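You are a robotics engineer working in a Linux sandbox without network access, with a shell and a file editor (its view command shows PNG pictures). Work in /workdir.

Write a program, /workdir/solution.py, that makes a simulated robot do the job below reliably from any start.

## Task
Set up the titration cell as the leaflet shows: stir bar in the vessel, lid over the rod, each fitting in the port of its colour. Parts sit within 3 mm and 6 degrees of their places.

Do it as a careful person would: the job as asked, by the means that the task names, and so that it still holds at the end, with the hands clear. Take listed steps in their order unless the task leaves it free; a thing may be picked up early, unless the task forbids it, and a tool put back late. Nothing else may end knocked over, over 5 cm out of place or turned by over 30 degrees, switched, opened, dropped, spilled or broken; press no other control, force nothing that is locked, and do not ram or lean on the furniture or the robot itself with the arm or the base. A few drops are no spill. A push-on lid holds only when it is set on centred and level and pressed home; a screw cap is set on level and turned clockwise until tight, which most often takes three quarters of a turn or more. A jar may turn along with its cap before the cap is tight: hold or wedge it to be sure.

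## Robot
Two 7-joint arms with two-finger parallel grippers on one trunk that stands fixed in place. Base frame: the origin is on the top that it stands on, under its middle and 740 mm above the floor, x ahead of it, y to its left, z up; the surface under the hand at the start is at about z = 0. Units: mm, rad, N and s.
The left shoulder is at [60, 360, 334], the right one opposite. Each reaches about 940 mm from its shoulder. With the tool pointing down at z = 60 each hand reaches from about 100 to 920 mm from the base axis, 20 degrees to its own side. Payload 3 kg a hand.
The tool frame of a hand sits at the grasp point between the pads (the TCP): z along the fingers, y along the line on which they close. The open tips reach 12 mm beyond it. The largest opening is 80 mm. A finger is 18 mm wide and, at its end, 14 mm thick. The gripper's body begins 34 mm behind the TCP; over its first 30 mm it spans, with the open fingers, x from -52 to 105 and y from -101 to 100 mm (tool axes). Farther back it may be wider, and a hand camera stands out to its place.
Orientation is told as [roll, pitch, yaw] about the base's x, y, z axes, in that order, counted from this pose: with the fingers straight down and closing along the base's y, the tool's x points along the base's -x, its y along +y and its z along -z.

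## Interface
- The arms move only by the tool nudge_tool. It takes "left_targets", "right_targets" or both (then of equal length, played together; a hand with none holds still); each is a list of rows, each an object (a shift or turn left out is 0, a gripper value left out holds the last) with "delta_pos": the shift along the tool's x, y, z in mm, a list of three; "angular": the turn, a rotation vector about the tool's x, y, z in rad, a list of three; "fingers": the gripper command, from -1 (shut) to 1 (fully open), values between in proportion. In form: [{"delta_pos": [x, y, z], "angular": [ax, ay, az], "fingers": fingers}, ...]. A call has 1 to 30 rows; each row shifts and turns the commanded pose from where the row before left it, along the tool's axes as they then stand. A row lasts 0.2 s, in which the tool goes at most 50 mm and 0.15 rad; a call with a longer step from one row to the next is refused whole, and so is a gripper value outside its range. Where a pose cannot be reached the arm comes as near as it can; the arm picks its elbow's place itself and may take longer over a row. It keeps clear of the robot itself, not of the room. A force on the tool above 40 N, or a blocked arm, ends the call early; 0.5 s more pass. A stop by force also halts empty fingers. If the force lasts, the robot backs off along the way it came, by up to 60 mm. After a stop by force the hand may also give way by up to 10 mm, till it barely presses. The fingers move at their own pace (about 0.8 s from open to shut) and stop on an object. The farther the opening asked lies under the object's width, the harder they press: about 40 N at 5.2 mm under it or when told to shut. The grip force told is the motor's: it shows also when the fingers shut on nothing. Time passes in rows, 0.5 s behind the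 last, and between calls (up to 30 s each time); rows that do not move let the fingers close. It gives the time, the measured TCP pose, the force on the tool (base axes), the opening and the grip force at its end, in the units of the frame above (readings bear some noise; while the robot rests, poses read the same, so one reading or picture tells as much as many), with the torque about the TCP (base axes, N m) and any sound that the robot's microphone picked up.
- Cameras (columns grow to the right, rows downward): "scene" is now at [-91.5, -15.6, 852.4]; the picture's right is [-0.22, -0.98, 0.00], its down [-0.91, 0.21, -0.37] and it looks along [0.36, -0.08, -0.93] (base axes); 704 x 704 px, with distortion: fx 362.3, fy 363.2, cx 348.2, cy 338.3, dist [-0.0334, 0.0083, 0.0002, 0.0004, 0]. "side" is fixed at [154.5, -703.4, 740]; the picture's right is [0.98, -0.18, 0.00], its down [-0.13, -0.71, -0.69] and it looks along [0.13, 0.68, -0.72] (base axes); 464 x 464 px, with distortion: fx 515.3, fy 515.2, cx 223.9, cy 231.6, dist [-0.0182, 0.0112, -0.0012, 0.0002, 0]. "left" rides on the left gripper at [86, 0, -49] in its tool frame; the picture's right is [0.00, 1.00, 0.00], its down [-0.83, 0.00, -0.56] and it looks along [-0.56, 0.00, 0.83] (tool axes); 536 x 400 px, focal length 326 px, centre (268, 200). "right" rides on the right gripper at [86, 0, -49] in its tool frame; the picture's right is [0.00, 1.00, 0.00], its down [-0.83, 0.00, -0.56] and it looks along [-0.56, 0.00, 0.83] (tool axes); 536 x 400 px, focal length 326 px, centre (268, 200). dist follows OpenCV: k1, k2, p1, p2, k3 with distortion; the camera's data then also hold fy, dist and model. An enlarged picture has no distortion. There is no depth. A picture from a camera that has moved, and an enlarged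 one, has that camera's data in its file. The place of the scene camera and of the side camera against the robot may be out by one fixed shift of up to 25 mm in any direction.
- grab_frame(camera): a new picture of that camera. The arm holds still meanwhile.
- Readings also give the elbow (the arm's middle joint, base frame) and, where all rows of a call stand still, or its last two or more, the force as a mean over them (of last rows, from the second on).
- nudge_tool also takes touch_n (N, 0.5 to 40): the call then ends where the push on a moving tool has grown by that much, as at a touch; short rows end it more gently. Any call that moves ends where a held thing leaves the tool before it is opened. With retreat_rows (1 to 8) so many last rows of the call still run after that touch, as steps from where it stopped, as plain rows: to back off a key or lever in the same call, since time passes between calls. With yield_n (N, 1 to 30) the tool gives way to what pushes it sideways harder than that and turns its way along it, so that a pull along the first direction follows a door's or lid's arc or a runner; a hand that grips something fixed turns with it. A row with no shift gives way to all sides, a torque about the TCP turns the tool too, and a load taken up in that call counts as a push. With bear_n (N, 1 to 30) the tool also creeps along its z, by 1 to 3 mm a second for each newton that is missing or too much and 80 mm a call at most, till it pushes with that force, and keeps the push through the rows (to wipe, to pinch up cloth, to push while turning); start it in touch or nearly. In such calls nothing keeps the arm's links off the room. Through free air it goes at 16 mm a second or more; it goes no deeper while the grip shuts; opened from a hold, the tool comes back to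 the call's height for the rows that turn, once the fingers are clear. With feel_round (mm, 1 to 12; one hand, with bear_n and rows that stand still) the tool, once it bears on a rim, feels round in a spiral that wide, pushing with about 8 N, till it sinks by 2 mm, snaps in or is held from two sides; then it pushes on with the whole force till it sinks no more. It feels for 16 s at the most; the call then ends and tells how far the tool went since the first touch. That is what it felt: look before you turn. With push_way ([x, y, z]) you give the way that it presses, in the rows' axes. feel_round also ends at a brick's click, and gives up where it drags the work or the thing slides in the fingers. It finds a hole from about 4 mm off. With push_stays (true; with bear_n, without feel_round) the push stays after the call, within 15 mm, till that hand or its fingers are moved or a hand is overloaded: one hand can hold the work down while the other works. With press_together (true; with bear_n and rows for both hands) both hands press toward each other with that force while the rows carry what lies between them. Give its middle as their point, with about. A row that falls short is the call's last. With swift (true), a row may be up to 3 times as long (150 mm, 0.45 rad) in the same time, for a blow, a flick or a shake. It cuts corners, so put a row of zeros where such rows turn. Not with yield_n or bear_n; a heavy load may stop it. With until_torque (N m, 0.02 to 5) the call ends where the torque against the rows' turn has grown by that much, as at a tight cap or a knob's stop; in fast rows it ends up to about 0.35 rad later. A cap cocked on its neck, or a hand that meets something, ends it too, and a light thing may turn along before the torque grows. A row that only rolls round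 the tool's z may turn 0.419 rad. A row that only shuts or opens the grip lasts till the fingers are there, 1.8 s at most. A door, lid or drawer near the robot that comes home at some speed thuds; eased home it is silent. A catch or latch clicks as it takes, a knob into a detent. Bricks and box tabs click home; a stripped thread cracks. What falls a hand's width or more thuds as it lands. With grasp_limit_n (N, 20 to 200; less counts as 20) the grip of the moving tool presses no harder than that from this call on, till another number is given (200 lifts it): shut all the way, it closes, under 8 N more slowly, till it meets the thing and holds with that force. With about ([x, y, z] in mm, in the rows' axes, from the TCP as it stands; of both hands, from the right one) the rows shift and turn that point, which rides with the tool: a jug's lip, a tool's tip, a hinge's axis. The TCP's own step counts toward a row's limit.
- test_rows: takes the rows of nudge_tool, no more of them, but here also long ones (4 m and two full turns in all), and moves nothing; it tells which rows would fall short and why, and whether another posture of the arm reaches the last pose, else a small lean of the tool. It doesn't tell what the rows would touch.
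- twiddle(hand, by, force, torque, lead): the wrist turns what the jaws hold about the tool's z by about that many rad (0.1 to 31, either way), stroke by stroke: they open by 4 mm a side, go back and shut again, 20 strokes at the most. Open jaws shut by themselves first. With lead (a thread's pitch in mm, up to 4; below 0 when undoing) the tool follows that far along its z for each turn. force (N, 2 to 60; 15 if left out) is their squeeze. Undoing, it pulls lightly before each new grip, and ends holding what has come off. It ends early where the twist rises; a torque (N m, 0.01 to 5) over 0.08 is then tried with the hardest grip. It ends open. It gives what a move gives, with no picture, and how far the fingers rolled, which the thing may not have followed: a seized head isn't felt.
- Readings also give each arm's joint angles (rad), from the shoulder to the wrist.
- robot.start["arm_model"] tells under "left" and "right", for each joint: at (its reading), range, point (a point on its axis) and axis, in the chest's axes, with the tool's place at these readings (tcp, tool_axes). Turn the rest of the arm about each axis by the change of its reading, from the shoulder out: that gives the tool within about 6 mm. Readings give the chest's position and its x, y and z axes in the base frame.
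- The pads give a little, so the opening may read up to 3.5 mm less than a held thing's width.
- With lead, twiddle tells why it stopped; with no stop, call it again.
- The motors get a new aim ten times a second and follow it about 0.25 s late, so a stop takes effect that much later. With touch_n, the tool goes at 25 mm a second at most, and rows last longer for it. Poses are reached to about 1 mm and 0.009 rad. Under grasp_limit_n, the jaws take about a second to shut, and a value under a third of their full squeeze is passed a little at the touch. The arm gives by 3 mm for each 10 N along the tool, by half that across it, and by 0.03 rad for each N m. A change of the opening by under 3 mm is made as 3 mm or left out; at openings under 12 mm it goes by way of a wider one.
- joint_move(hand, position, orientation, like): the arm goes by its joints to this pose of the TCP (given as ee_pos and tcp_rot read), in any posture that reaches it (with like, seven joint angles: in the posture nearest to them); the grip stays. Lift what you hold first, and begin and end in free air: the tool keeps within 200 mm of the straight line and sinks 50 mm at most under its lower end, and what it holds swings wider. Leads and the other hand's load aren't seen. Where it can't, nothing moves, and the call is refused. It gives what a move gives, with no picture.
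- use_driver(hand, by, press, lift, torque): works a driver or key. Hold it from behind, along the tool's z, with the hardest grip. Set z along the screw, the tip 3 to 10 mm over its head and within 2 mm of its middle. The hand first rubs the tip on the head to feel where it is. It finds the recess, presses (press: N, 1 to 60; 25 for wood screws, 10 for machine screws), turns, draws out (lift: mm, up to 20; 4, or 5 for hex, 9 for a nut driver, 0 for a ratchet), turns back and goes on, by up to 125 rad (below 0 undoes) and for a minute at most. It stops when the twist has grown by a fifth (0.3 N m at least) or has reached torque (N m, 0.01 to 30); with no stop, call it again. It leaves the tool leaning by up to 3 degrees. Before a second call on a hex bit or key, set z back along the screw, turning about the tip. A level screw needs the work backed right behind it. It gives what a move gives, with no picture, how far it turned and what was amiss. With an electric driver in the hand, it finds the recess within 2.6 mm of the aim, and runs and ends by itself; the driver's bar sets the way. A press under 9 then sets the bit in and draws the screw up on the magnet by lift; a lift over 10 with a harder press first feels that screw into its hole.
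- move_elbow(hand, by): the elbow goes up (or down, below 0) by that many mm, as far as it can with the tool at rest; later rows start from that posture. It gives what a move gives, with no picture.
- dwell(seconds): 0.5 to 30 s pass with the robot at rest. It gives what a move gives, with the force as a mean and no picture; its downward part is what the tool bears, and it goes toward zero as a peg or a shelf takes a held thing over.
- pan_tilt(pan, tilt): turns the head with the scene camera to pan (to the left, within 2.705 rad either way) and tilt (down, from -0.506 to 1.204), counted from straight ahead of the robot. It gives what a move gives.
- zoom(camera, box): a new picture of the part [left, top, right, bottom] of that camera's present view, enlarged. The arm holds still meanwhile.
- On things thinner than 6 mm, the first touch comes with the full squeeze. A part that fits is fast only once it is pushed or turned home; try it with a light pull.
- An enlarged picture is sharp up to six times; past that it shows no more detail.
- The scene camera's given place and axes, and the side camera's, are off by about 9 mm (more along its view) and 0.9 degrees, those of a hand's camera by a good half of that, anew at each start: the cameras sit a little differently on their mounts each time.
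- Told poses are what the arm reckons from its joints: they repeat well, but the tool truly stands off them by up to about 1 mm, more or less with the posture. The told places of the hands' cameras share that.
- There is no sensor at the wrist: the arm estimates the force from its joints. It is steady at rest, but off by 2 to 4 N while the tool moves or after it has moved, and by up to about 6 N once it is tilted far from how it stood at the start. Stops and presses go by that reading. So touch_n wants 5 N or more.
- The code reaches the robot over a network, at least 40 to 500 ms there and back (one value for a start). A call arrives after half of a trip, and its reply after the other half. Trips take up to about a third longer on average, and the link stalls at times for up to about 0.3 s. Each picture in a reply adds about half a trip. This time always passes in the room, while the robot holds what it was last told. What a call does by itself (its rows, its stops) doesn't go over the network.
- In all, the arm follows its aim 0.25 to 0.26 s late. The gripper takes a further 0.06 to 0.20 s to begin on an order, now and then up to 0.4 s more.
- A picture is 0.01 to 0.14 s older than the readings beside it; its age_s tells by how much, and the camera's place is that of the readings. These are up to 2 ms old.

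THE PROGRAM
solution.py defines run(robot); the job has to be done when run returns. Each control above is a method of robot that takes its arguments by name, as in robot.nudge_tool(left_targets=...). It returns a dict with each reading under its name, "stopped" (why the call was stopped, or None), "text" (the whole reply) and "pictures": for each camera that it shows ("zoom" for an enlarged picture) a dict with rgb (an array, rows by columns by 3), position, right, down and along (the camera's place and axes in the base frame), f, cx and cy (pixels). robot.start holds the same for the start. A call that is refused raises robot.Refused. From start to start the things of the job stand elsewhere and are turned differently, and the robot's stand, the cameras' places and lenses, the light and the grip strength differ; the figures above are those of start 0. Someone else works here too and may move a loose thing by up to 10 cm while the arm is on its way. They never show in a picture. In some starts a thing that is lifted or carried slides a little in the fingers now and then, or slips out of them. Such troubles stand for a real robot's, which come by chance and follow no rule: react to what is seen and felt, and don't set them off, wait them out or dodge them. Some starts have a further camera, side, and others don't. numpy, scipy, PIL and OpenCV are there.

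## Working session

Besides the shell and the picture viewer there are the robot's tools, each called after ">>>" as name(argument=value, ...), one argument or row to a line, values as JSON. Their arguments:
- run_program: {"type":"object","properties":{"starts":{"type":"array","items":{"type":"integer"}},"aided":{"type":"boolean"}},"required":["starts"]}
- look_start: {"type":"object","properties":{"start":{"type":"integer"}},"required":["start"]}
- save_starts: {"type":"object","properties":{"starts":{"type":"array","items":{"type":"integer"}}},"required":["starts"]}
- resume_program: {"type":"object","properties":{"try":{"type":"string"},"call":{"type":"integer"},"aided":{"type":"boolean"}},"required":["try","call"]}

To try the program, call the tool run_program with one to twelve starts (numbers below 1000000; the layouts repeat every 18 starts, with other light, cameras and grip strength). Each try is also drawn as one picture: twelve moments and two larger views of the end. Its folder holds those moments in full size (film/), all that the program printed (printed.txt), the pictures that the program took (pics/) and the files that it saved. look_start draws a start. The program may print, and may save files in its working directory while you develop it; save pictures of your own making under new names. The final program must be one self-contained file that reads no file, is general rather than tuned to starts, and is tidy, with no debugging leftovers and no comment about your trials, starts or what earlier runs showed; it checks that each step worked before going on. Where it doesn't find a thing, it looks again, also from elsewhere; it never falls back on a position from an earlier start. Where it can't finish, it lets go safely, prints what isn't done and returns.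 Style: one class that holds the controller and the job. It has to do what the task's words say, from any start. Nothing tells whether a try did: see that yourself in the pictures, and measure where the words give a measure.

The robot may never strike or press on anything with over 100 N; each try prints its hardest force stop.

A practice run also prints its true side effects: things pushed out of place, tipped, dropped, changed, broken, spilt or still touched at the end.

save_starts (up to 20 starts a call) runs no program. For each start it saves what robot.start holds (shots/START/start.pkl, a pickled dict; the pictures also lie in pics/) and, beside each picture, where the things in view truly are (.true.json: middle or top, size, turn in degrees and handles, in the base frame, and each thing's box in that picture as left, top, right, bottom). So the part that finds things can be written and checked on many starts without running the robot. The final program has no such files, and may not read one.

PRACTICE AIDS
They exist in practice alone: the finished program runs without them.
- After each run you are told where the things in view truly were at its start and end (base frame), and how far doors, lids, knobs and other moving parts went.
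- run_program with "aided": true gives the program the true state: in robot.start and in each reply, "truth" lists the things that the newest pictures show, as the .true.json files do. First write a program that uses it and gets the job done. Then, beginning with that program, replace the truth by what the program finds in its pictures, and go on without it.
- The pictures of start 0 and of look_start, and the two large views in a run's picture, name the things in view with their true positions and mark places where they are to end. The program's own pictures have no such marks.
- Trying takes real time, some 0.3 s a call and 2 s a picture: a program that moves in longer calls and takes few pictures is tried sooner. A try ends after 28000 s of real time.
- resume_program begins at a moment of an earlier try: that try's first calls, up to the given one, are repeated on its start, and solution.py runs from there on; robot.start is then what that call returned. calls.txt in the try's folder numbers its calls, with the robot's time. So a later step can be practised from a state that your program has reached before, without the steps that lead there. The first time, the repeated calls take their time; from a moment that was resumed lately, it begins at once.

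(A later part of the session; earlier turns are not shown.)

```bash
cd /workdir; cat > /tmp/a.py <<'E'
import json,glob,pickle
for s in range(18):
    T={}
    for f in glob.glob(f'shots/{s}/pics/*.true.json'):
        for t in json.load(open(f))['things']:
            T[(t['name'],tuple(t['centre']))]=t
    d=pickle.load(open(f'shots/{s}/start.pkl','rb'))
    print('==',s,d['left_ee_pos'],d['left_tcp_rot'],d['right_ee_pos'],d['right_tcp_rot'],d['head pan, tilt'],d['chest position'],list(d['pictures']),d['pictures']['scene']['position'])
    for k,t in sorted(T.items()):
        print('   ',t['name'],t['centre'],t['size'],t['yaw'],t['tilt'],t.get('foot_top_z'),{k:v for k,v in t.items() if k not in ('name','centre','size','yaw','tilt','foot_top_z','box')} or '')
E
python3 /tmp/a.py
```

```text
== 0 [557.2, -54.4, 316.7] [0.0, 0.0, 0.0] [387.4, -456.2, 349.2] [0.001, 0.0, 0.0] [-0.223, 1.194] [-0.1, 0.1, 334.0] ['scene', 'right', 'left', 'side'] [-91.5 -15.6 852.4]
    basket foot [278.0, -690.0, 74.0] [120.0, 120.0, 148.0] -90.0 0 [0.0, 148.0] 
    cell lid [146.0, 184.0, 19.0] [82.0, 112.0, 37.0] -161.0 0 [0.0, 37.0] 
    cell stand [249.0, -35.0, 70.0] [120.0, 135.0, 139.0] -105.0 0 [0.0, 139.0] 
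    dosing tip [242.0, -291.0, 81.0] [15.0, 15.0, 124.0] -69.0 0 [19.0, 143.0] 
    drying tube [285.0, -403.0, 117.0] [16.0, 16.0, 74.0] -69.0 0 [80.0, 154.0] 
    electrode sleeve [214.0, -216.0, 98.0] [22.0, 22.0, 24.0] -69.0 0 [86.0, 110.0] 
    fitting holder [249.0, -310.0, 49.0] [250.0, 80.0, 98.0] -69.0 0 [0.0, 98.0] 
    glass electrode [270.0, -366.0, 79.0] [16.0, 16.0, 133.0] -69.0 0 [13.0, 146.0] 
    keeper disc [418.0, -525.0, 12.0] [112.0, 112.0, 24.0] -90.0 0 [0.0, 24.0] 
    leaflet [580.0, -74.0, 133.0] [420.0, 193.0, 265.0] -87.0 0 [0.0, 265.0] 
    leaflet [622.0, -690.0, 133.0] [420.0, 193.0, 265.0] -90.0 0 [0.0, 265.0] 
    long stir bar [457.0, 176.0, 5.0] [30.0, 10.0, 10.0] -99.0 0 [0.0, 10.0] 
    port stopper [228.0, -253.0, 107.0] [16.0, 16.0, 56.0] -69.0 0 [79.0, 135.0] 
    slotted carrier [273.0, -525.0, 18.0] [112.0, 112.0, 36.0] -90.0 0 [0.0, 36.0] 
    temperature probe [256.0, -328.0, 83.0] [15.0, 15.0, 128.0] -69.0 0 [19.0, 147.0] 
    titration vessel [397.0, 10.0, 43.0] [72.0, 72.0, 85.0] 157.0 0 [0.0, 85.0] 
== 1 [432.8, 513.2, 332.9] [-0.002, 0.0, -0.002] [623.6, 27.3, 324.5] [0.0, 0.0, 0.0] [0.648, 1.105] [-0.1, -0.1, 334.2] ['scene', 'right', 'left', 'side'] [-96.4  48.  859. ]
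    cell lid [281.0, 498.0, 19.0] [82.0, 112.0, 37.0] 119.0 0 [0.0, 37.0] 
    cell stand [402.0, 312.0, 70.0] [120.0, 135.0, 139.0] -121.0 0 [0.0, 139.0] 
    dosing tip [178.0, 70.0, 81.0] [15.0, 15.0, 124.0] -104.0 0 [19.0, 143.0] 
    drying tube [149.0, -46.0, 117.0] [16.0, 16.0, 74.0] -104.0 0 [80.0, 154.0] 
    electrode sleeve [198.0, 148.0, 98.0] [22.0, 22.0, 24.0] -104.0 0 [86.0, 110.0] 
    glass electrode [159.0, -8.0, 79.0] [16.0, 16.0, 133.0] -104.0 0 [13.0, 146.0] 
    leaflet [613.0, 223.0, 133.0] [420.0, 193.0, 265.0] -88.0 0 [0.0, 265.0] 
    long stir bar [508.0, 553.0, 5.0] [30.0, 10.0, 10.0] 59.0 0 [0.0, 10.0] 
    port stopper [188.0, 109.0, 107.0] [16.0, 16.0, 56.0] -104.0 0 [79.0, 135.0] 
    temperature probe [168.0, 31.0, 83.0] [15.0, 15.0, 128.0] -104.0 0 [19.0, 147.0] 
    titration vessel [202.0, 300.0, 43.0] [72.0, 72.0, 85.0] 165.0 0 [0.0, 85.0] 
== 2 [592.8, 205.8, 307.1] [0.0, 0.0, 0.0] [495.9, -190.5, 302.8] [0.0, 0.0, 0.0] [0.007, 1.079] [-0.1, 0.2, 333.9] ['scene', 'right', 'left', 'side'] [-7.770e+01  5.000e-01  8.611e+02]
    cell lid [172.0, 237.0, 19.0] [82.0, 112.0, 37.0] 21.0 0 [0.0, 37.0] 
    cell stand [336.0, 75.0, 70.0] [120.0, 135.0, 139.0] -73.0 0 [0.0, 139.0] 
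    dosing tip [219.0, -149.0, 81.0] [15.0, 15.0, 124.0] -110.0 0 [19.0, 143.0] 
    drying tube [178.0, -262.0, 117.0] [16.0, 16.0, 74.0] -110.0 0 [80.0, 154.0] 
    electrode sleeve [246.0, -73.0, 98.0] [22.0, 22.0, 24.0] -110.0 0 [86.0, 110.0] 
    fitting holder [212.0, -168.0, 49.0] [250.0, 80.0, 98.0] -110.0 0 [0.0, 98.0] 
    glass electrode [191.0, -224.0, 79.0] [16.0, 16.0, 133.0] -110.0 0 [13.0, 146.0] 
    leaflet [599.0, -128.0, 133.0] [420.0, 193.0, 265.0] -91.0 0 [0.0, 265.0] 
    long stir bar [394.0, 236.0, 5.0] [30.0, 10.0, 10.0] 91.0 0 [0.0, 10.0] 
    port stopper [232.0, -111.0, 107.0] [16.0, 16.0, 56.0] -110.0 0 [79.0, 135.0] 
    temperature probe [205.0, -186.0, 83.0] [15.0, 15.0, 128.0] -110.0 0 [19.0, 147.0] 
    titration vessel [371.0, -78.0, 43.0] [72.0, 72.0, 85.0] 58.0 0 [0.0, 85.0] 
== 3 [634.2, 184.7, 371.3] [0.0, 0.002, 0.0] [515.5, -217.0, 298.2] [0.0, 0.0, 0.0] [0.237, 1.11] [0.0, -0.1, 334.0] ['scene', 'right', 'left', 'side'] [-82.9  18.7 858.7]
    cell lid [190.0, 405.0, 19.0] [82.0, 112.0, 37.0] 175.0 0 [0.0, 37.0] 
    cell stand [400.0, -61.0, 70.0] [120.0, 135.0, 139.0] -156.0 0 [0.0, 139.0] 
    dosing tip [174.0, -37.0, 81.0] [15.0, 15.0, 124.0] -87.0 0 [19.0, 143.0] 
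    drying tube [181.0, -157.0, 117.0] [16.0, 16.0, 74.0] -87.0 0 [80.0, 154.0] 
    electrode sleeve [170.0, 42.0, 98.0] [22.0, 22.0, 24.0] -87.0 0 [86.0, 110.0] 
    fitting holder [175.0, -57.0, 49.0] [250.0, 80.0, 98.0] -87.0 0 [0.0, 98.0] 
    glass electrode [179.0, -117.0, 79.0] [16.0, 16.0, 133.0] -87.0 0 [13.0, 146.0] 
    keeper disc [418.0, -425.0, 12.0] [112.0, 112.0, 24.0] -90.0 0 [0.0, 24.0] 
    leaflet [618.0, 78.0, 133.0] [420.0, 193.0, 265.0] -92.0 0 [0.0, 265.0] 
    leaflet [622.0, -590.0, 133.0] [420.0, 193.0, 265.0] -90.0 0 [0.0, 265.0] 
    long stir bar [195.0, 210.0, 5.0] [30.0, 10.0, 10.0] 20.0 0 [0.0, 10.0] 
    port stopper [172.0, 3.0, 107.0] [16.0, 16.0, 56.0] -87.0 0 [79.0, 135.0] 
    slotted carrier [273.0, -425.0, 18.0] [112.0, 112.0, 36.0] -90.0 0 [0.0, 36.0] 
    temperature probe [176.0, -77.0, 83.0] [15.0, 15.0, 128.0] -87.0 0 [19.0, 147.0] 
    titration vessel [416.0, 239.0, 43.0] [72.0, 72.0, 85.0] 66.0 0 [0.0, 85.0] 
== 4 [320.0, 458.0, 313.2] [-0.001, 0.0, 0.002] [536.4, 93.0, 380.8] [0.002, 0.0, -0.002] [0.876, 0.969] [0.1, 0.0, 333.9] ['scene', 'right', 'left', 'side'] [-100.5   71.5  870.9]
    cell lid [324.0, 493.0, 19.0] [82.0, 112.0, 37.0] -138.0 0 [0.0, 37.0] 
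    cell stand [408.0, 224.0, 70.0] [120.0, 135.0, 139.0] 58.0 0 [0.0, 139.0] 
    dosing tip [234.0, 247.0, 81.0] [15.0, 15.0, 124.0] -91.0 0 [19.0, 143.0] 
    drying tube [232.0, 127.0, 117.0] [16.0, 16.0, 74.0] -91.0 0 [80.0, 154.0] 
    electrode sleeve [236.0, 327.0, 98.0] [22.0, 22.0, 24.0] -91.0 0 [86.0, 110.0] 
    fitting holder [234.0, 227.0, 49.0] [250.0, 80.0, 98.0] -91.0 0 [0.0, 98.0] 
    glass electrode [232.0, 167.0, 79.0] [16.0, 16.0, 133.0] -91.0 0 [13.0, 146.0] 
    leaflet [619.0, 394.0, 133.0] [420.0, 193.0, 265.0] -91.0 0 [0.0, 265.0] 
    long stir bar [158.0, 675.0, 5.0] [30.0, 10.0, 10.0] -1.0 0 [0.0, 10.0] 
    port stopper [235.0, 287.0, 107.0] [16.0, 16.0, 56.0] -91.0 0 [79.0, 135.0] 
    temperature probe [233.0, 207.0, 83.0] [15.0, 15.0, 128.0] -91.0 0 [19.0, 147.0] 
    titration vessel [166.0, 515.0, 43.0] [72.0, 72.0, 85.0] 152.0 0 [0.0, 85.0] 
== 5 [582.2, 145.3, 348.4] [0.0, 0.0, 0.0] [519.9, -341.6, 371.9] [-0.002, 0.0, 0.0] [-0.103, 1.115] [0.1, 0.1, 333.9] ['scene', 'right', 'left', 'side'] [-81.9  -8.  858.1]
    cell lid [182.0, 179.0, 19.0] [82.0, 112.0, 37.0] -117.0 0 [0.0, 37.0] 
    cell stand [409.0, -1.0, 70.0] [120.0, 135.0, 139.0] 48.0 0 [0.0, 139.0] 
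    dosing tip [161.0, -131.0, 81.0] [15.0, 15.0, 124.0] -98.0 0 [19.0, 143.0] 
    drying tube [145.0, -250.0, 117.0] [16.0, 16.0, 74.0] -98.0 0 [80.0, 154.0] 
    electrode sleeve [172.0, -52.0, 98.0] [22.0, 22.0, 24.0] -98.0 0 [86.0, 110.0] 
    glass electrode [151.0, -210.0, 79.0] [16.0, 16.0, 133.0] -98.0 0 [13.0, 146.0] 
    keeper disc [418.0, -525.0, 12.0] [112.0, 112.0, 24.0] -90.0 0 [0.0, 24.0] 
    leaflet [622.0, -50.0, 133.0] [420.0, 193.0, 265.0] -90.0 0 [0.0, 265.0] 
    long stir bar [306.0, 193.0, 5.0] [30.0, 10.0, 10.0] 22.0 0 [0.0, 10.0] 
    port stopper [167.0, -91.0, 107.0] [16.0, 16.0, 56.0] -98.0 0 [79.0, 135.0] 
    temperature probe [156.0, -171.0, 83.0] [15.0, 15.0, 128.0] -98.0 0 [19.0, 147.0] 
    titration vessel [381.0, 205.0, 43.0] [72.0, 72.0, 85.0] 90.0 0 [0.0, 85.0] 
== 6 [518.8, 192.8, 388.0] [0.0, 0.0, 0.0] [676.5, -170.9, 313.7] [0.002, 0.002, -0.004] [0.314, 1.201] [0.0, 0.1, 334.0] ['scene', 'right', 'left', 'side'] [-93.9  21.5 851.9]
    cell lid [265.0, 440.0, 19.0] [82.0, 112.0, 37.0] -164.0 0 [0.0, 37.0] 
    cell stand [315.0, 126.0, 70.0] [120.0, 135.0, 139.0] -126.0 0 [0.0, 139.0] 
    dosing tip [259.0, -87.0, 81.0] [15.0, 15.0, 124.0] -88.0 0 [19.0, 143.0] 
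    drying tube [263.0, -207.0, 117.0] [16.0, 16.0, 74.0] -88.0 0 [80.0, 154.0] 
    electrode sleeve [256.0, -7.0, 98.0] [22.0, 22.0, 24.0] -88.0 0 [86.0, 110.0] 
    glass electrode [261.0, -167.0, 79.0] [16.0, 16.0, 133.0] -88.0 0 [13.0, 146.0] 
    leaflet [582.0, -35.0, 133.0] [420.0, 193.0, 265.0] -95.0 0 [0.0, 265.0] 
    long stir bar [162.0, 136.0, 5.0] [30.0, 10.0, 10.0] 172.0 0 [0.0, 10.0] 
    port stopper [257.0, -47.0, 107.0] [16.0, 16.0, 56.0] -88.0 0 [79.0, 135.0] 
    temperature probe [260.0, -127.0, 83.0] [15.0, 15.0, 128.0] -88.0 0 [19.0, 147.0] 
    titration vessel [459.0, 354.0, 43.0] [72.0, 72.0, 85.0] 89.0 0 [0.0, 85.0] 
== 7 [606.1, 159.7, 329.3] [0.0, 0.0, 0.0] [452.0, -282.9, 318.3] [0.0, 0.0, 0.0] [-0.08, 1.086] [0.0, 0.2, 334.0] ['scene', 'right', 'left', 'side'] [-78.6  -6.5 860.6]
    cell lid [310.0, 272.0, 19.0] [82.0, 112.0, 37.0] 44.0 0 [0.0, 37.0] 
    cell stand [308.0, 72.0, 70.0] [120.0, 135.0, 139.0] -6.0 0 [0.0, 139.0] 
    dosing tip [333.0, -174.0, 81.0] [15.0, 15.0, 124.0] -67.0 0 [19.0, 143.0] 
    drying tube [379.0, -284.0, 117.0] [16.0, 16.0, 74.0] -67.0 0 [80.0, 154.0] 
    electrode sleeve [302.0, -100.0, 98.0] [22.0, 22.0, 24.0] -67.0 0 [86.0, 110.0] 
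    fitting holder [340.0, -192.0, 49.0] [250.0, 80.0, 98.0] -67.0 0 [0.0, 98.0] 
    glass electrode [364.0, -247.0, 79.0] [16.0, 16.0, 133.0] -67.0 0 [13.0, 146.0] 
    keeper disc [368.0, -475.0, 12.0] [112.0, 112.0, 24.0] -90.0 0 [0.0, 24.0] 
    leaflet [565.0, -38.0, 133.0] [420.0, 193.0, 265.0] -92.0 0 [0.0, 265.0] 
    leaflet [572.0, -640.0, 133.0] [420.0, 193.0, 265.0] -90.0 0 [0.0, 265.0] 
    long stir bar [463.0, 237.0, 5.0] [30.0, 10.0, 10.0] -81.0 0 [0.0, 10.0] 
    port stopper [317.0, -137.0, 107.0] [16.0, 16.0, 56.0] -67.0 0 [79.0, 135.0] 
    slotted carrier [223.0, -475.0, 18.0] [112.0, 112.0, 36.0] -90.0 0 [0.0, 36.0] 
    temperature probe [348.0, -211.0, 83.0] [15.0, 15.0, 128.0] -67.0 0 [19.0, 147.0] 
    titration vessel [29.0, 112.0, 43.0] [72.0, 72.0, 85.0] -49.0 0 [0.0, 85.0] 
== 8 [625.9, 268.7, 289.9] [0.0, 0.002, 0.0] [626.8, -255.6, 314.8] [0.0, 0.0, 0.0] [0.124, 1.14] [-0.0, -0.0, 334.1] ['scene', 'right', 'left', 'side'] [-84.4   9.4 856.4]
    cell lid [343.0, 212.0, 19.0] [82.0, 112.0, 37.0] 140.0 0 [0.0, 37.0] 
    cell stand [380.0, 46.0, 70.0] [120.0, 135.0, 139.0] -98.0 0 [0.0, 139.0] 
    dosing tip [193.0, -132.0, 81.0] [15.0, 15.0, 124.0] -120.0 0 [19.0, 143.0] 
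    drying tube [134.0, -236.0, 117.0] [16.0, 16.0, 74.0] -120.0 0 [80.0, 154.0] 
    electrode sleeve [233.0, -62.0, 98.0] [22.0, 22.0, 24.0] -120.0 0 [86.0, 110.0] 
    glass electrode [154.0, -202.0, 79.0] [16.0, 16.0, 133.0] -120.0 0 [13.0, 146.0] 
    keeper disc [418.0, -425.0, 12.0] [112.0, 112.0, 24.0] -90.0 0 [0.0, 24.0] 
    leaflet [593.0, 116.0, 133.0] [420.0, 193.0, 265.0] -84.0 0 [0.0, 265.0] 
    leaflet [622.0, -590.0, 133.0] [420.0, 193.0, 265.0] -90.0 0 [0.0, 265.0] 
    long stir bar [194.0, 282.0, 5.0] [30.0, 10.0, 10.0] 6.0 0 [0.0, 10.0] 
    port stopper [213.0, -97.0, 107.0] [16.0, 16.0, 56.0] -120.0 0 [79.0, 135.0] 
    temperature probe [174.0, -167.0, 83.0] [15.0, 15.0, 128.0] -120.0 0 [19.0, 147.0] 
    titration vessel [150.0, 65.0, 43.0] [72.0, 72.0, 85.0] 38.0 0 [0.0, 85.0] 
== 9 [313.1, 477.1, 308.8] [0.0, 0.0, -0.002] [546.0, 41.6, 365.6] [0.002, 0.0, 0.0] [0.735, 1.068] [-0.0, 0.1, 333.8] ['scene', 'right', 'left', 'side'] [-98.  56. 862.]
    cell lid [187.0, 504.0, 19.0] [82.0, 112.0, 37.0] 122.0 0 [0.0, 37.0] 
    cell stand [395.0, 381.0, 70.0] [120.0, 135.0, 139.0] 45.0 0 [0.0, 139.0] 
    dosing tip [174.0, 167.0, 81.0] [15.0, 15.0, 124.0] -118.0 0 [19.0, 143.0] 
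    drying tube [119.0, 60.0, 117.0] [16.0, 16.0, 74.0] -118.0 0 [80.0, 154.0] 
    electrode sleeve [211.0, 237.0, 98.0] [22.0, 22.0, 24.0] -118.0 0 [86.0, 110.0] 
    fitting holder [165.0, 149.0, 49.0] [250.0, 80.0, 98.0] -118.0 0 [0.0, 98.0] 
    glass electrode [137.0, 96.0, 79.0] [16.0, 16.0, 133.0] -118.0 0 [13.0, 146.0] 
    keeper disc [418.0, -125.0, 12.0] [112.0, 112.0, 24.0] -90.0 0 [0.0, 24.0] 
    leaflet [622.0, -290.0, 133.0] [420.0, 193.0, 265.0] -90.0 0 [0.0, 265.0] 
    leaflet [622.0, 350.0, 133.0] [420.0, 193.0, 265.0] -90.0 0 [0.0, 265.0] 
    long stir bar [242.0, 639.0, 5.0] [30.0, 10.0, 10.0] -123.0 0 [0.0, 10.0] 
    port stopper [193.0, 202.0, 107.0] [16.0, 16.0, 56.0] -118.0 0 [79.0, 135.0] 
    temperature probe [156.0, 131.0, 83.0] [15.0, 15.0, 128.0] -118.0 0 [19.0, 147.0] 
    titration vessel [421.0, 671.0, 43.0] [72.0, 72.0, 85.0] 171.0 0 [0.0, 85.0] 
== 10 [516.9, 467.2, 387.8] [0.0, 0.0, -0.002] [479.0, -75.2, 351.9] [0.0, 0.0, 0.0] [0.194, 1.124] [0.0, 0.0, 334.1] ['scene', 'right', 'left', 'side'] [-83.8  15.  857.5]
    cell lid [205.0, 343.0, 19.0] [82.0, 112.0, 37.0] -46.0 0 [0.0, 37.0] 
    cell stand [224.0, 149.0, 70.0] [120.0, 135.0, 139.0] 151.0 0 [0.0, 139.0] 
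    dosing tip [175.0, -113.0, 81.0] [15.0, 15.0, 124.0] -57.0 0 [19.0, 143.0] 
    drying tube [240.0, -214.0, 117.0] [16.0, 16.0, 74.0] -57.0 0 [80.0, 154.0] 
    electrode sleeve [131.0, -46.0, 98.0] [22.0, 22.0, 24.0] -57.0 0 [86.0, 110.0] 
    fitting holder [185.0, -130.0, 49.0] [250.0, 80.0, 98.0] -57.0 0 [0.0, 98.0] 
    glass electrode [218.0, -181.0, 79.0] [16.0, 16.0, 133.0] -57.0 0 [13.0, 146.0] 
    leaflet [620.0, 94.0, 133.0] [420.0, 193.0, 265.0] -90.0 0 [0.0, 265.0] 
    long stir bar [371.0, 423.0, 5.0] [30.0, 10.0, 10.0] 172.0 0 [0.0, 10.0] 
    port stopper [153.0, -80.0, 107.0] [16.0, 16.0, 56.0] -57.0 0 [79.0, 135.0] 
    temperature probe [196.0, -147.0, 83.0] [15.0, 15.0, 128.0] -57.0 0 [19.0, 147.0] 
    titration vessel [441.0, 148.0, 43.0] [72.0, 72.0, 85.0] 111.0 0 [0.0, 85.0] 
== 11 [655.1, 180.1, 307.6] [0.0, 0.0, 0.0] [572.8, -359.7, 383.8] [0.0, 0.0, 0.0] [0.098, 1.129] [-0.1, -0.0, 333.9] ['scene', 'right', 'left', 'side'] [-83.2   7.5 857.2]
    cell lid [388.0, 365.0, 19.0] [82.0, 112.0, 37.0] 168.0 0 [0.0, 37.0] 
    cell stand [247.0, 62.0, 70.0] [120.0, 135.0, 139.0] -78.0 0 [0.0, 139.0] 
    dosing tip [331.0, -143.0, 81.0] [15.0, 15.0, 124.0] -60.0 0 [19.0, 143.0] 
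    drying tube [392.0, -246.0, 117.0] [16.0, 16.0, 74.0] -60.0 0 [80.0, 154.0] 
    electrode sleeve [291.0, -74.0, 98.0] [22.0, 22.0, 24.0] -60.0 0 [86.0, 110.0] 
    glass electrode [372.0, -212.0, 79.0] [16.0, 16.0, 133.0] -60.0 0 [13.0, 146.0] 
    keeper disc [418.0, -425.0, 12.0] [112.0, 112.0, 24.0] -90.0 0 [0.0, 24.0] 
    leaflet [606.0, 3.0, 133.0] [420.0, 193.0, 265.0] -86.0 0 [0.0, 265.0] 
    leaflet [622.0, -590.0, 133.0] [420.0, 193.0, 265.0] -90.0 0 [0.0, 265.0] 
    long stir bar [430.0, 201.0, 5.0] [30.0, 10.0, 10.0] -114.0 0 [0.0, 10.0] 
    port stopper [311.0, -108.0, 107.0] [16.0, 16.0, 56.0] -60.0 0 [79.0, 135.0] 
    temperature probe [352.0, -177.0, 83.0] [15.0, 15.0, 128.0] -60.0 0 [19.0, 147.0] 
    titration vessel [404.0, 79.0, 43.0] [72.0, 72.0, 85.0] -171.0 0 [0.0, 85.0] 
== 12 [453.2, 245.9, 316.9] [0.0, 0.0, 0.0] [635.3, -181.8, 301.4] [0.0, 0.0, 0.0] [0.239, 0.986] [-0.1, 0.1, 333.9] ['scene', 'right', 'left', 'side'] [-71.1  21.6 869.3]
    cell lid [415.0, 381.0, 19.0] [82.0, 112.0, 37.0] -114.0 0 [0.0, 37.0] 
    cell stand [409.0, -4.0, 70.0] [120.0, 135.0, 139.0] -137.0 0 [0.0, 139.0] 
    dosing tip [149.0, -44.0, 81.0] [15.0, 15.0, 124.0] -84.0 0 [19.0, 143.0] 
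    drying tube [162.0, -163.0, 117.0] [16.0, 16.0, 74.0] -84.0 0 [80.0, 154.0] 
    electrode sleeve [141.0, 36.0, 98.0] [22.0, 22.0, 24.0] -84.0 0 [86.0, 110.0] 
    glass electrode [158.0, -124.0, 79.0] [16.0, 16.0, 133.0] -84.0 0 [13.0, 146.0] 
    keeper disc [418.0, -325.0, 12.0] [112.0, 112.0, 24.0] -90.0 0 [0.0, 24.0] 
    leaflet [615.0, 149.0, 133.0] [420.0, 193.0, 265.0] -90.0 0 [0.0, 265.0] 
    leaflet [622.0, -490.0, 133.0] [420.0, 193.0, 265.0] -90.0 0 [0.0, 265.0] 
    long stir bar [461.0, 277.0, 5.0] [30.0, 10.0, 10.0] -33.0 0 [0.0, 10.0] 
    port stopper [145.0, -4.0, 107.0] [16.0, 16.0, 56.0] -84.0 0 [79.0, 135.0] 
    temperature probe [154.0, -84.0, 83.0] [15.0, 15.0, 128.0] -84.0 0 [19.0, 147.0] 
    titration vessel [257.0, 170.0, 43.0] [72.0, 72.0, 85.0] -135.0 0 [0.0, 85.0] 
== 13 [551.2, 97.6, 308.3] [0.0, 0.0, 0.0] [382.4, -369.8, 343.9] [-0.003, 0.002, 0.0] [0.091, 1.101] [-0.0, 0.1, 334.1] ['scene', 'right', 'left', 'side'] [-80.3   7.2 859.2]
    basket foot [278.0, -640.0, 74.0] [120.0, 120.0, 148.0] -90.0 0 [0.0, 148.0] 
    cell lid [388.0, 357.0, 19.0] [82.0, 112.0, 37.0] -48.0 0 [0.0, 37.0] 
    cell stand [416.0, -11.0, 70.0] [120.0, 135.0, 139.0] 0.0 0 [0.0, 139.0] 
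    dosing tip [209.0, -179.0, 81.0] [15.0, 15.0, 124.0] -97.0 0 [19.0, 143.0] 
    drying tube [195.0, -298.0, 117.0] [16.0, 16.0, 74.0] -97.0 0 [80.0, 154.0] 
    electrode sleeve [218.0, -100.0, 98.0] [22.0, 22.0, 24.0] -97.0 0 [86.0, 110.0] 
    fitting holder [207.0, -199.0, 49.0] [250.0, 80.0, 98.0] -97.0 0 [0.0, 98.0] 
    glass electrode [200.0, -259.0, 79.0] [16.0, 16.0, 133.0] -97.0 0 [13.0, 146.0] 
    keeper disc [418.0, -475.0, 12.0] [112.0, 112.0, 24.0] -90.0 0 [0.0, 24.0] 
    leaflet [603.0, 83.0, 133.0] [420.0, 193.0, 265.0] -89.0 0 [0.0, 265.0] 
    leaflet [622.0, -640.0, 133.0] [420.0, 193.0, 265.0] -90.0 0 [0.0, 265.0] 
    long stir bar [344.0, 93.0, 5.0] [30.0, 10.0, 10.0] -120.0 0 [0.0, 10.0] 
    port stopper [214.0, -139.0, 107.0] [16.0, 16.0, 56.0] -97.0 0 [79.0, 135.0] 
    slotted carrier [273.0, -475.0, 18.0] [112.0, 112.0, 36.0] -90.0 0 [0.0, 36.0] 
    temperature probe [204.0, -219.0, 83.0] [15.0, 15.0, 128.0] -97.0 0 [19.0, 147.0] 
    titration vessel [246.0, 65.0, 43.0] [72.0, 72.0, 85.0] 122.0 0 [0.0, 85.0] 
== 14 [499.1, 448.7, 321.1] [0.0, 0.002, -0.002] [599.5, -2.4, 327.2] [0.0, 0.0, -0.002] [0.365, 1.201] [0.0, 0.2, 334.0] ['scene', 'right', 'left', 'side'] [-94.9  24.8 851.9]
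    cell lid [352.0, 293.0, 19.0] [82.0, 112.0, 37.0] -95.0 0 [0.0, 37.0] 
    cell stand [174.0, 198.0, 70.0] [120.0, 135.0, 139.0] -130.0 0 [0.0, 139.0] 
    dosing tip [296.0, -61.0, 81.0] [15.0, 15.0, 124.0] -75.0 0 [19.0, 143.0] 
    drying tube [327.0, -177.0, 117.0] [16.0, 16.0, 74.0] -75.0 0 [80.0, 154.0] 
    electrode sleeve [275.0, 16.0, 98.0] [22.0, 22.0, 24.0] -75.0 0 [86.0, 110.0] 
    fitting holder [301.0, -81.0, 49.0] [250.0, 80.0, 98.0] -75.0 0 [0.0, 98.0] 
    glass electrode [316.0, -139.0, 79.0] [16.0, 16.0, 133.0] -75.0 0 [13.0, 146.0] 
    leaflet [622.0, 150.0, 133.0] [420.0, 193.0, 265.0] -90.0 0 [0.0, 265.0] 
    long stir bar [469.0, 370.0, 5.0] [30.0, 10.0, 10.0] 71.0 0 [0.0, 10.0] 
    port stopper [286.0, -23.0, 107.0] [16.0, 16.0, 56.0] -75.0 0 [79.0, 135.0] 
    temperature probe [306.0, -100.0, 83.0] [15.0, 15.0, 128.0] -75.0 0 [19.0, 147.0] 
    titration vessel [317.0, 423.0, 43.0] [72.0, 72.0, 85.0] -172.0 0 [0.0, 85.0] 
== 15 [462.3, 487.0, 322.0] [0.0, 0.0, -0.002] [660.5, -22.6, 316.5] [0.0, 0.0, -0.002] [0.485, 1.066] [0.2, 0.2, 334.0] ['scene', 'right', 'left', 'side'] [-86.1  39.  862.2]
    cell lid [133.0, 490.0, 19.0] [82.0, 112.0, 37.0] 119.0 0 [0.0, 37.0] 
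    cell stand [414.0, 196.0, 70.0] [120.0, 135.0, 139.0] -54.0 0 [0.0, 139.0] 
    dosing tip [232.0, 36.0, 81.0] [15.0, 15.0, 124.0] -84.0 0 [19.0, 143.0] 
    drying tube [243.0, -83.0, 117.0] [16.0, 16.0, 74.0] -84.0 0 [80.0, 154.0] 
    electrode sleeve [224.0, 116.0, 98.0] [22.0, 22.0, 24.0] -84.0 0 [86.0, 110.0] 
    glass electrode [239.0, -43.0, 79.0] [16.0, 16.0, 133.0] -84.0 0 [13.0, 146.0] 
    keeper disc [418.0, -225.0, 12.0] [112.0, 112.0, 24.0] -90.0 0 [0.0, 24.0] 
    leaflet [622.0, -390.0, 133.0] [420.0, 193.0, 265.0] -90.0 0 [0.0, 265.0] 
    leaflet [622.0, 250.0, 133.0] [420.0, 193.0, 265.0] -90.0 0 [0.0, 265.0] 
    long stir bar [466.0, 422.0, 5.0] [30.0, 10.0, 10.0] -20.0 0 [0.0, 10.0] 
    port stopper [228.0, 76.0, 107.0] [16.0, 16.0, 56.0] -84.0 0 [79.0, 135.0] 
    temperature probe [235.0, -3.0, 83.0] [15.0, 15.0, 128.0] -85.0 0 [19.0, 147.0] 
    titration vessel [209.0, 253.0, 43.0] [72.0, 72.0, 85.0] 2.0 0 [0.0, 85.0] 
== 16 [539.7, 229.3, 352.5] [0.0, 0.0, -0.002] [548.1, -225.1, 336.4] [0.0, 0.0, 0.0] [0.187, 1.203] [-0.1, 0.0, 333.9] ['scene', 'right', 'left', 'side'] [-91.8  12.9 851.8]
    cell lid [248.0, 411.0, 19.0] [82.0, 112.0, 37.0] -93.0 0 [0.0, 37.0] 
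    cell stand [268.0, 165.0, 70.0] [120.0, 135.0, 139.0] -173.0 0 [0.0, 139.0] 
    dosing tip [261.0, -114.0, 81.0] [15.0, 15.0, 124.0] -71.0 0 [19.0, 143.0] 
    drying tube [301.0, -227.0, 117.0] [16.0, 16.0, 74.0] -71.0 0 [80.0, 154.0] 
    electrode sleeve [235.0, -38.0, 98.0] [22.0, 22.0, 24.0] -71.0 0 [86.0, 110.0] 
    fitting holder [268.0, -133.0, 49.0] [250.0, 80.0, 98.0] -71.0 0 [0.0, 98.0] 
    glass electrode [287.0, -189.0, 79.0] [16.0, 16.0, 133.0] -71.0 0 [13.0, 146.0] 
    leaflet [518.0, -104.0, 133.0] [420.0, 193.0, 265.0] -96.0 0 [0.0, 265.0] 
    long stir bar [90.0, 192.0, 5.0] [30.0, 10.0, 10.0] 55.0 0 [0.0, 10.0] 
    port stopper [248.0, -76.0, 107.0] [16.0, 16.0, 56.0] -71.0 0 [79.0, 135.0] 
    temperature probe [274.0, -152.0, 83.0] [15.0, 15.0, 128.0] -71.0 0 [19.0, 147.0] 
    titration vessel [121.0, -131.0, 43.0] [72.0, 72.0, 85.0] -135.0 0 [0.0, 85.0] 
== 17 [526.2, 312.8, 303.4] [0.0, -0.002, 0.0] [694.7, -360.0, 303.1] [0.0, 0.0, 0.0] [0.194, 1.166] [0.1, 0.2, 334.1] ['scene', 'right', 'left', 'side'] [-87.9  14.2 854.5]
    cell lid [374.0, 142.0, 19.0] [82.0, 112.0, 37.0] 154.0 0 [0.0, 37.0] 
    cell stand [190.0, 75.0, 70.0] [120.0, 135.0, 139.0] 61.0 0 [0.0, 139.0] 
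    dosing tip [375.0, -97.0, 81.0] [15.0, 15.0, 124.0] -68.0 0 [19.0, 143.0] 
    drying tube [419.0, -209.0, 117.0] [16.0, 16.0, 74.0] -68.0 0 [80.0, 154.0] 
    electrode sleeve [346.0, -23.0, 98.0] [22.0, 22.0, 24.0] -68.0 0 [86.0, 110.0] 
    glass electrode [405.0, -172.0, 79.0] [16.0, 16.0, 133.0] -68.0 0 [13.0, 146.0] 
    keeper disc [418.0, -425.0, 12.0] [112.0, 112.0, 24.0] -90.0 0 [0.0, 24.0] 
    leaflet [596.0, 51.0, 133.0] [420.0, 193.0, 265.0] -88.0 0 [0.0, 265.0] 
    leaflet [622.0, -590.0, 133.0] [420.0, 193.0, 265.0] -90.0 0 [0.0, 265.0] 
    long stir bar [213.0, 266.0, 5.0] [30.0, 10.0, 10.0] 70.0 0 [0.0, 10.0] 
    port stopper [361.0, -60.0, 107.0] [16.0, 16.0, 56.0] -68.0 0 [79.0, 135.0] 
    temperature probe [390.0, -135.0, 83.0] [15.0, 15.0, 128.0] -68.0 0 [19.0, 147.0] 
    titration vessel [107.0, 225.0, 43.0] [72.0, 72.0, 85.0] 105.0 0 [0.0, 85.0] 
```

```bash
cd /workdir; mkdir -p v; python3 -c "
import cv2,numpy as np
for k in range(3):
    ims=[cv2.imread(f'shots/{s}/pics/000_scene.png')[40:560] for s in range(6*k,6*k+6)]
    cv2.imwrite(f'v/m{k}.png',np.vstack([np.hstack(ims[:3]),np.hstack(ims[3:])]))
"
```

```text
(no output)
```

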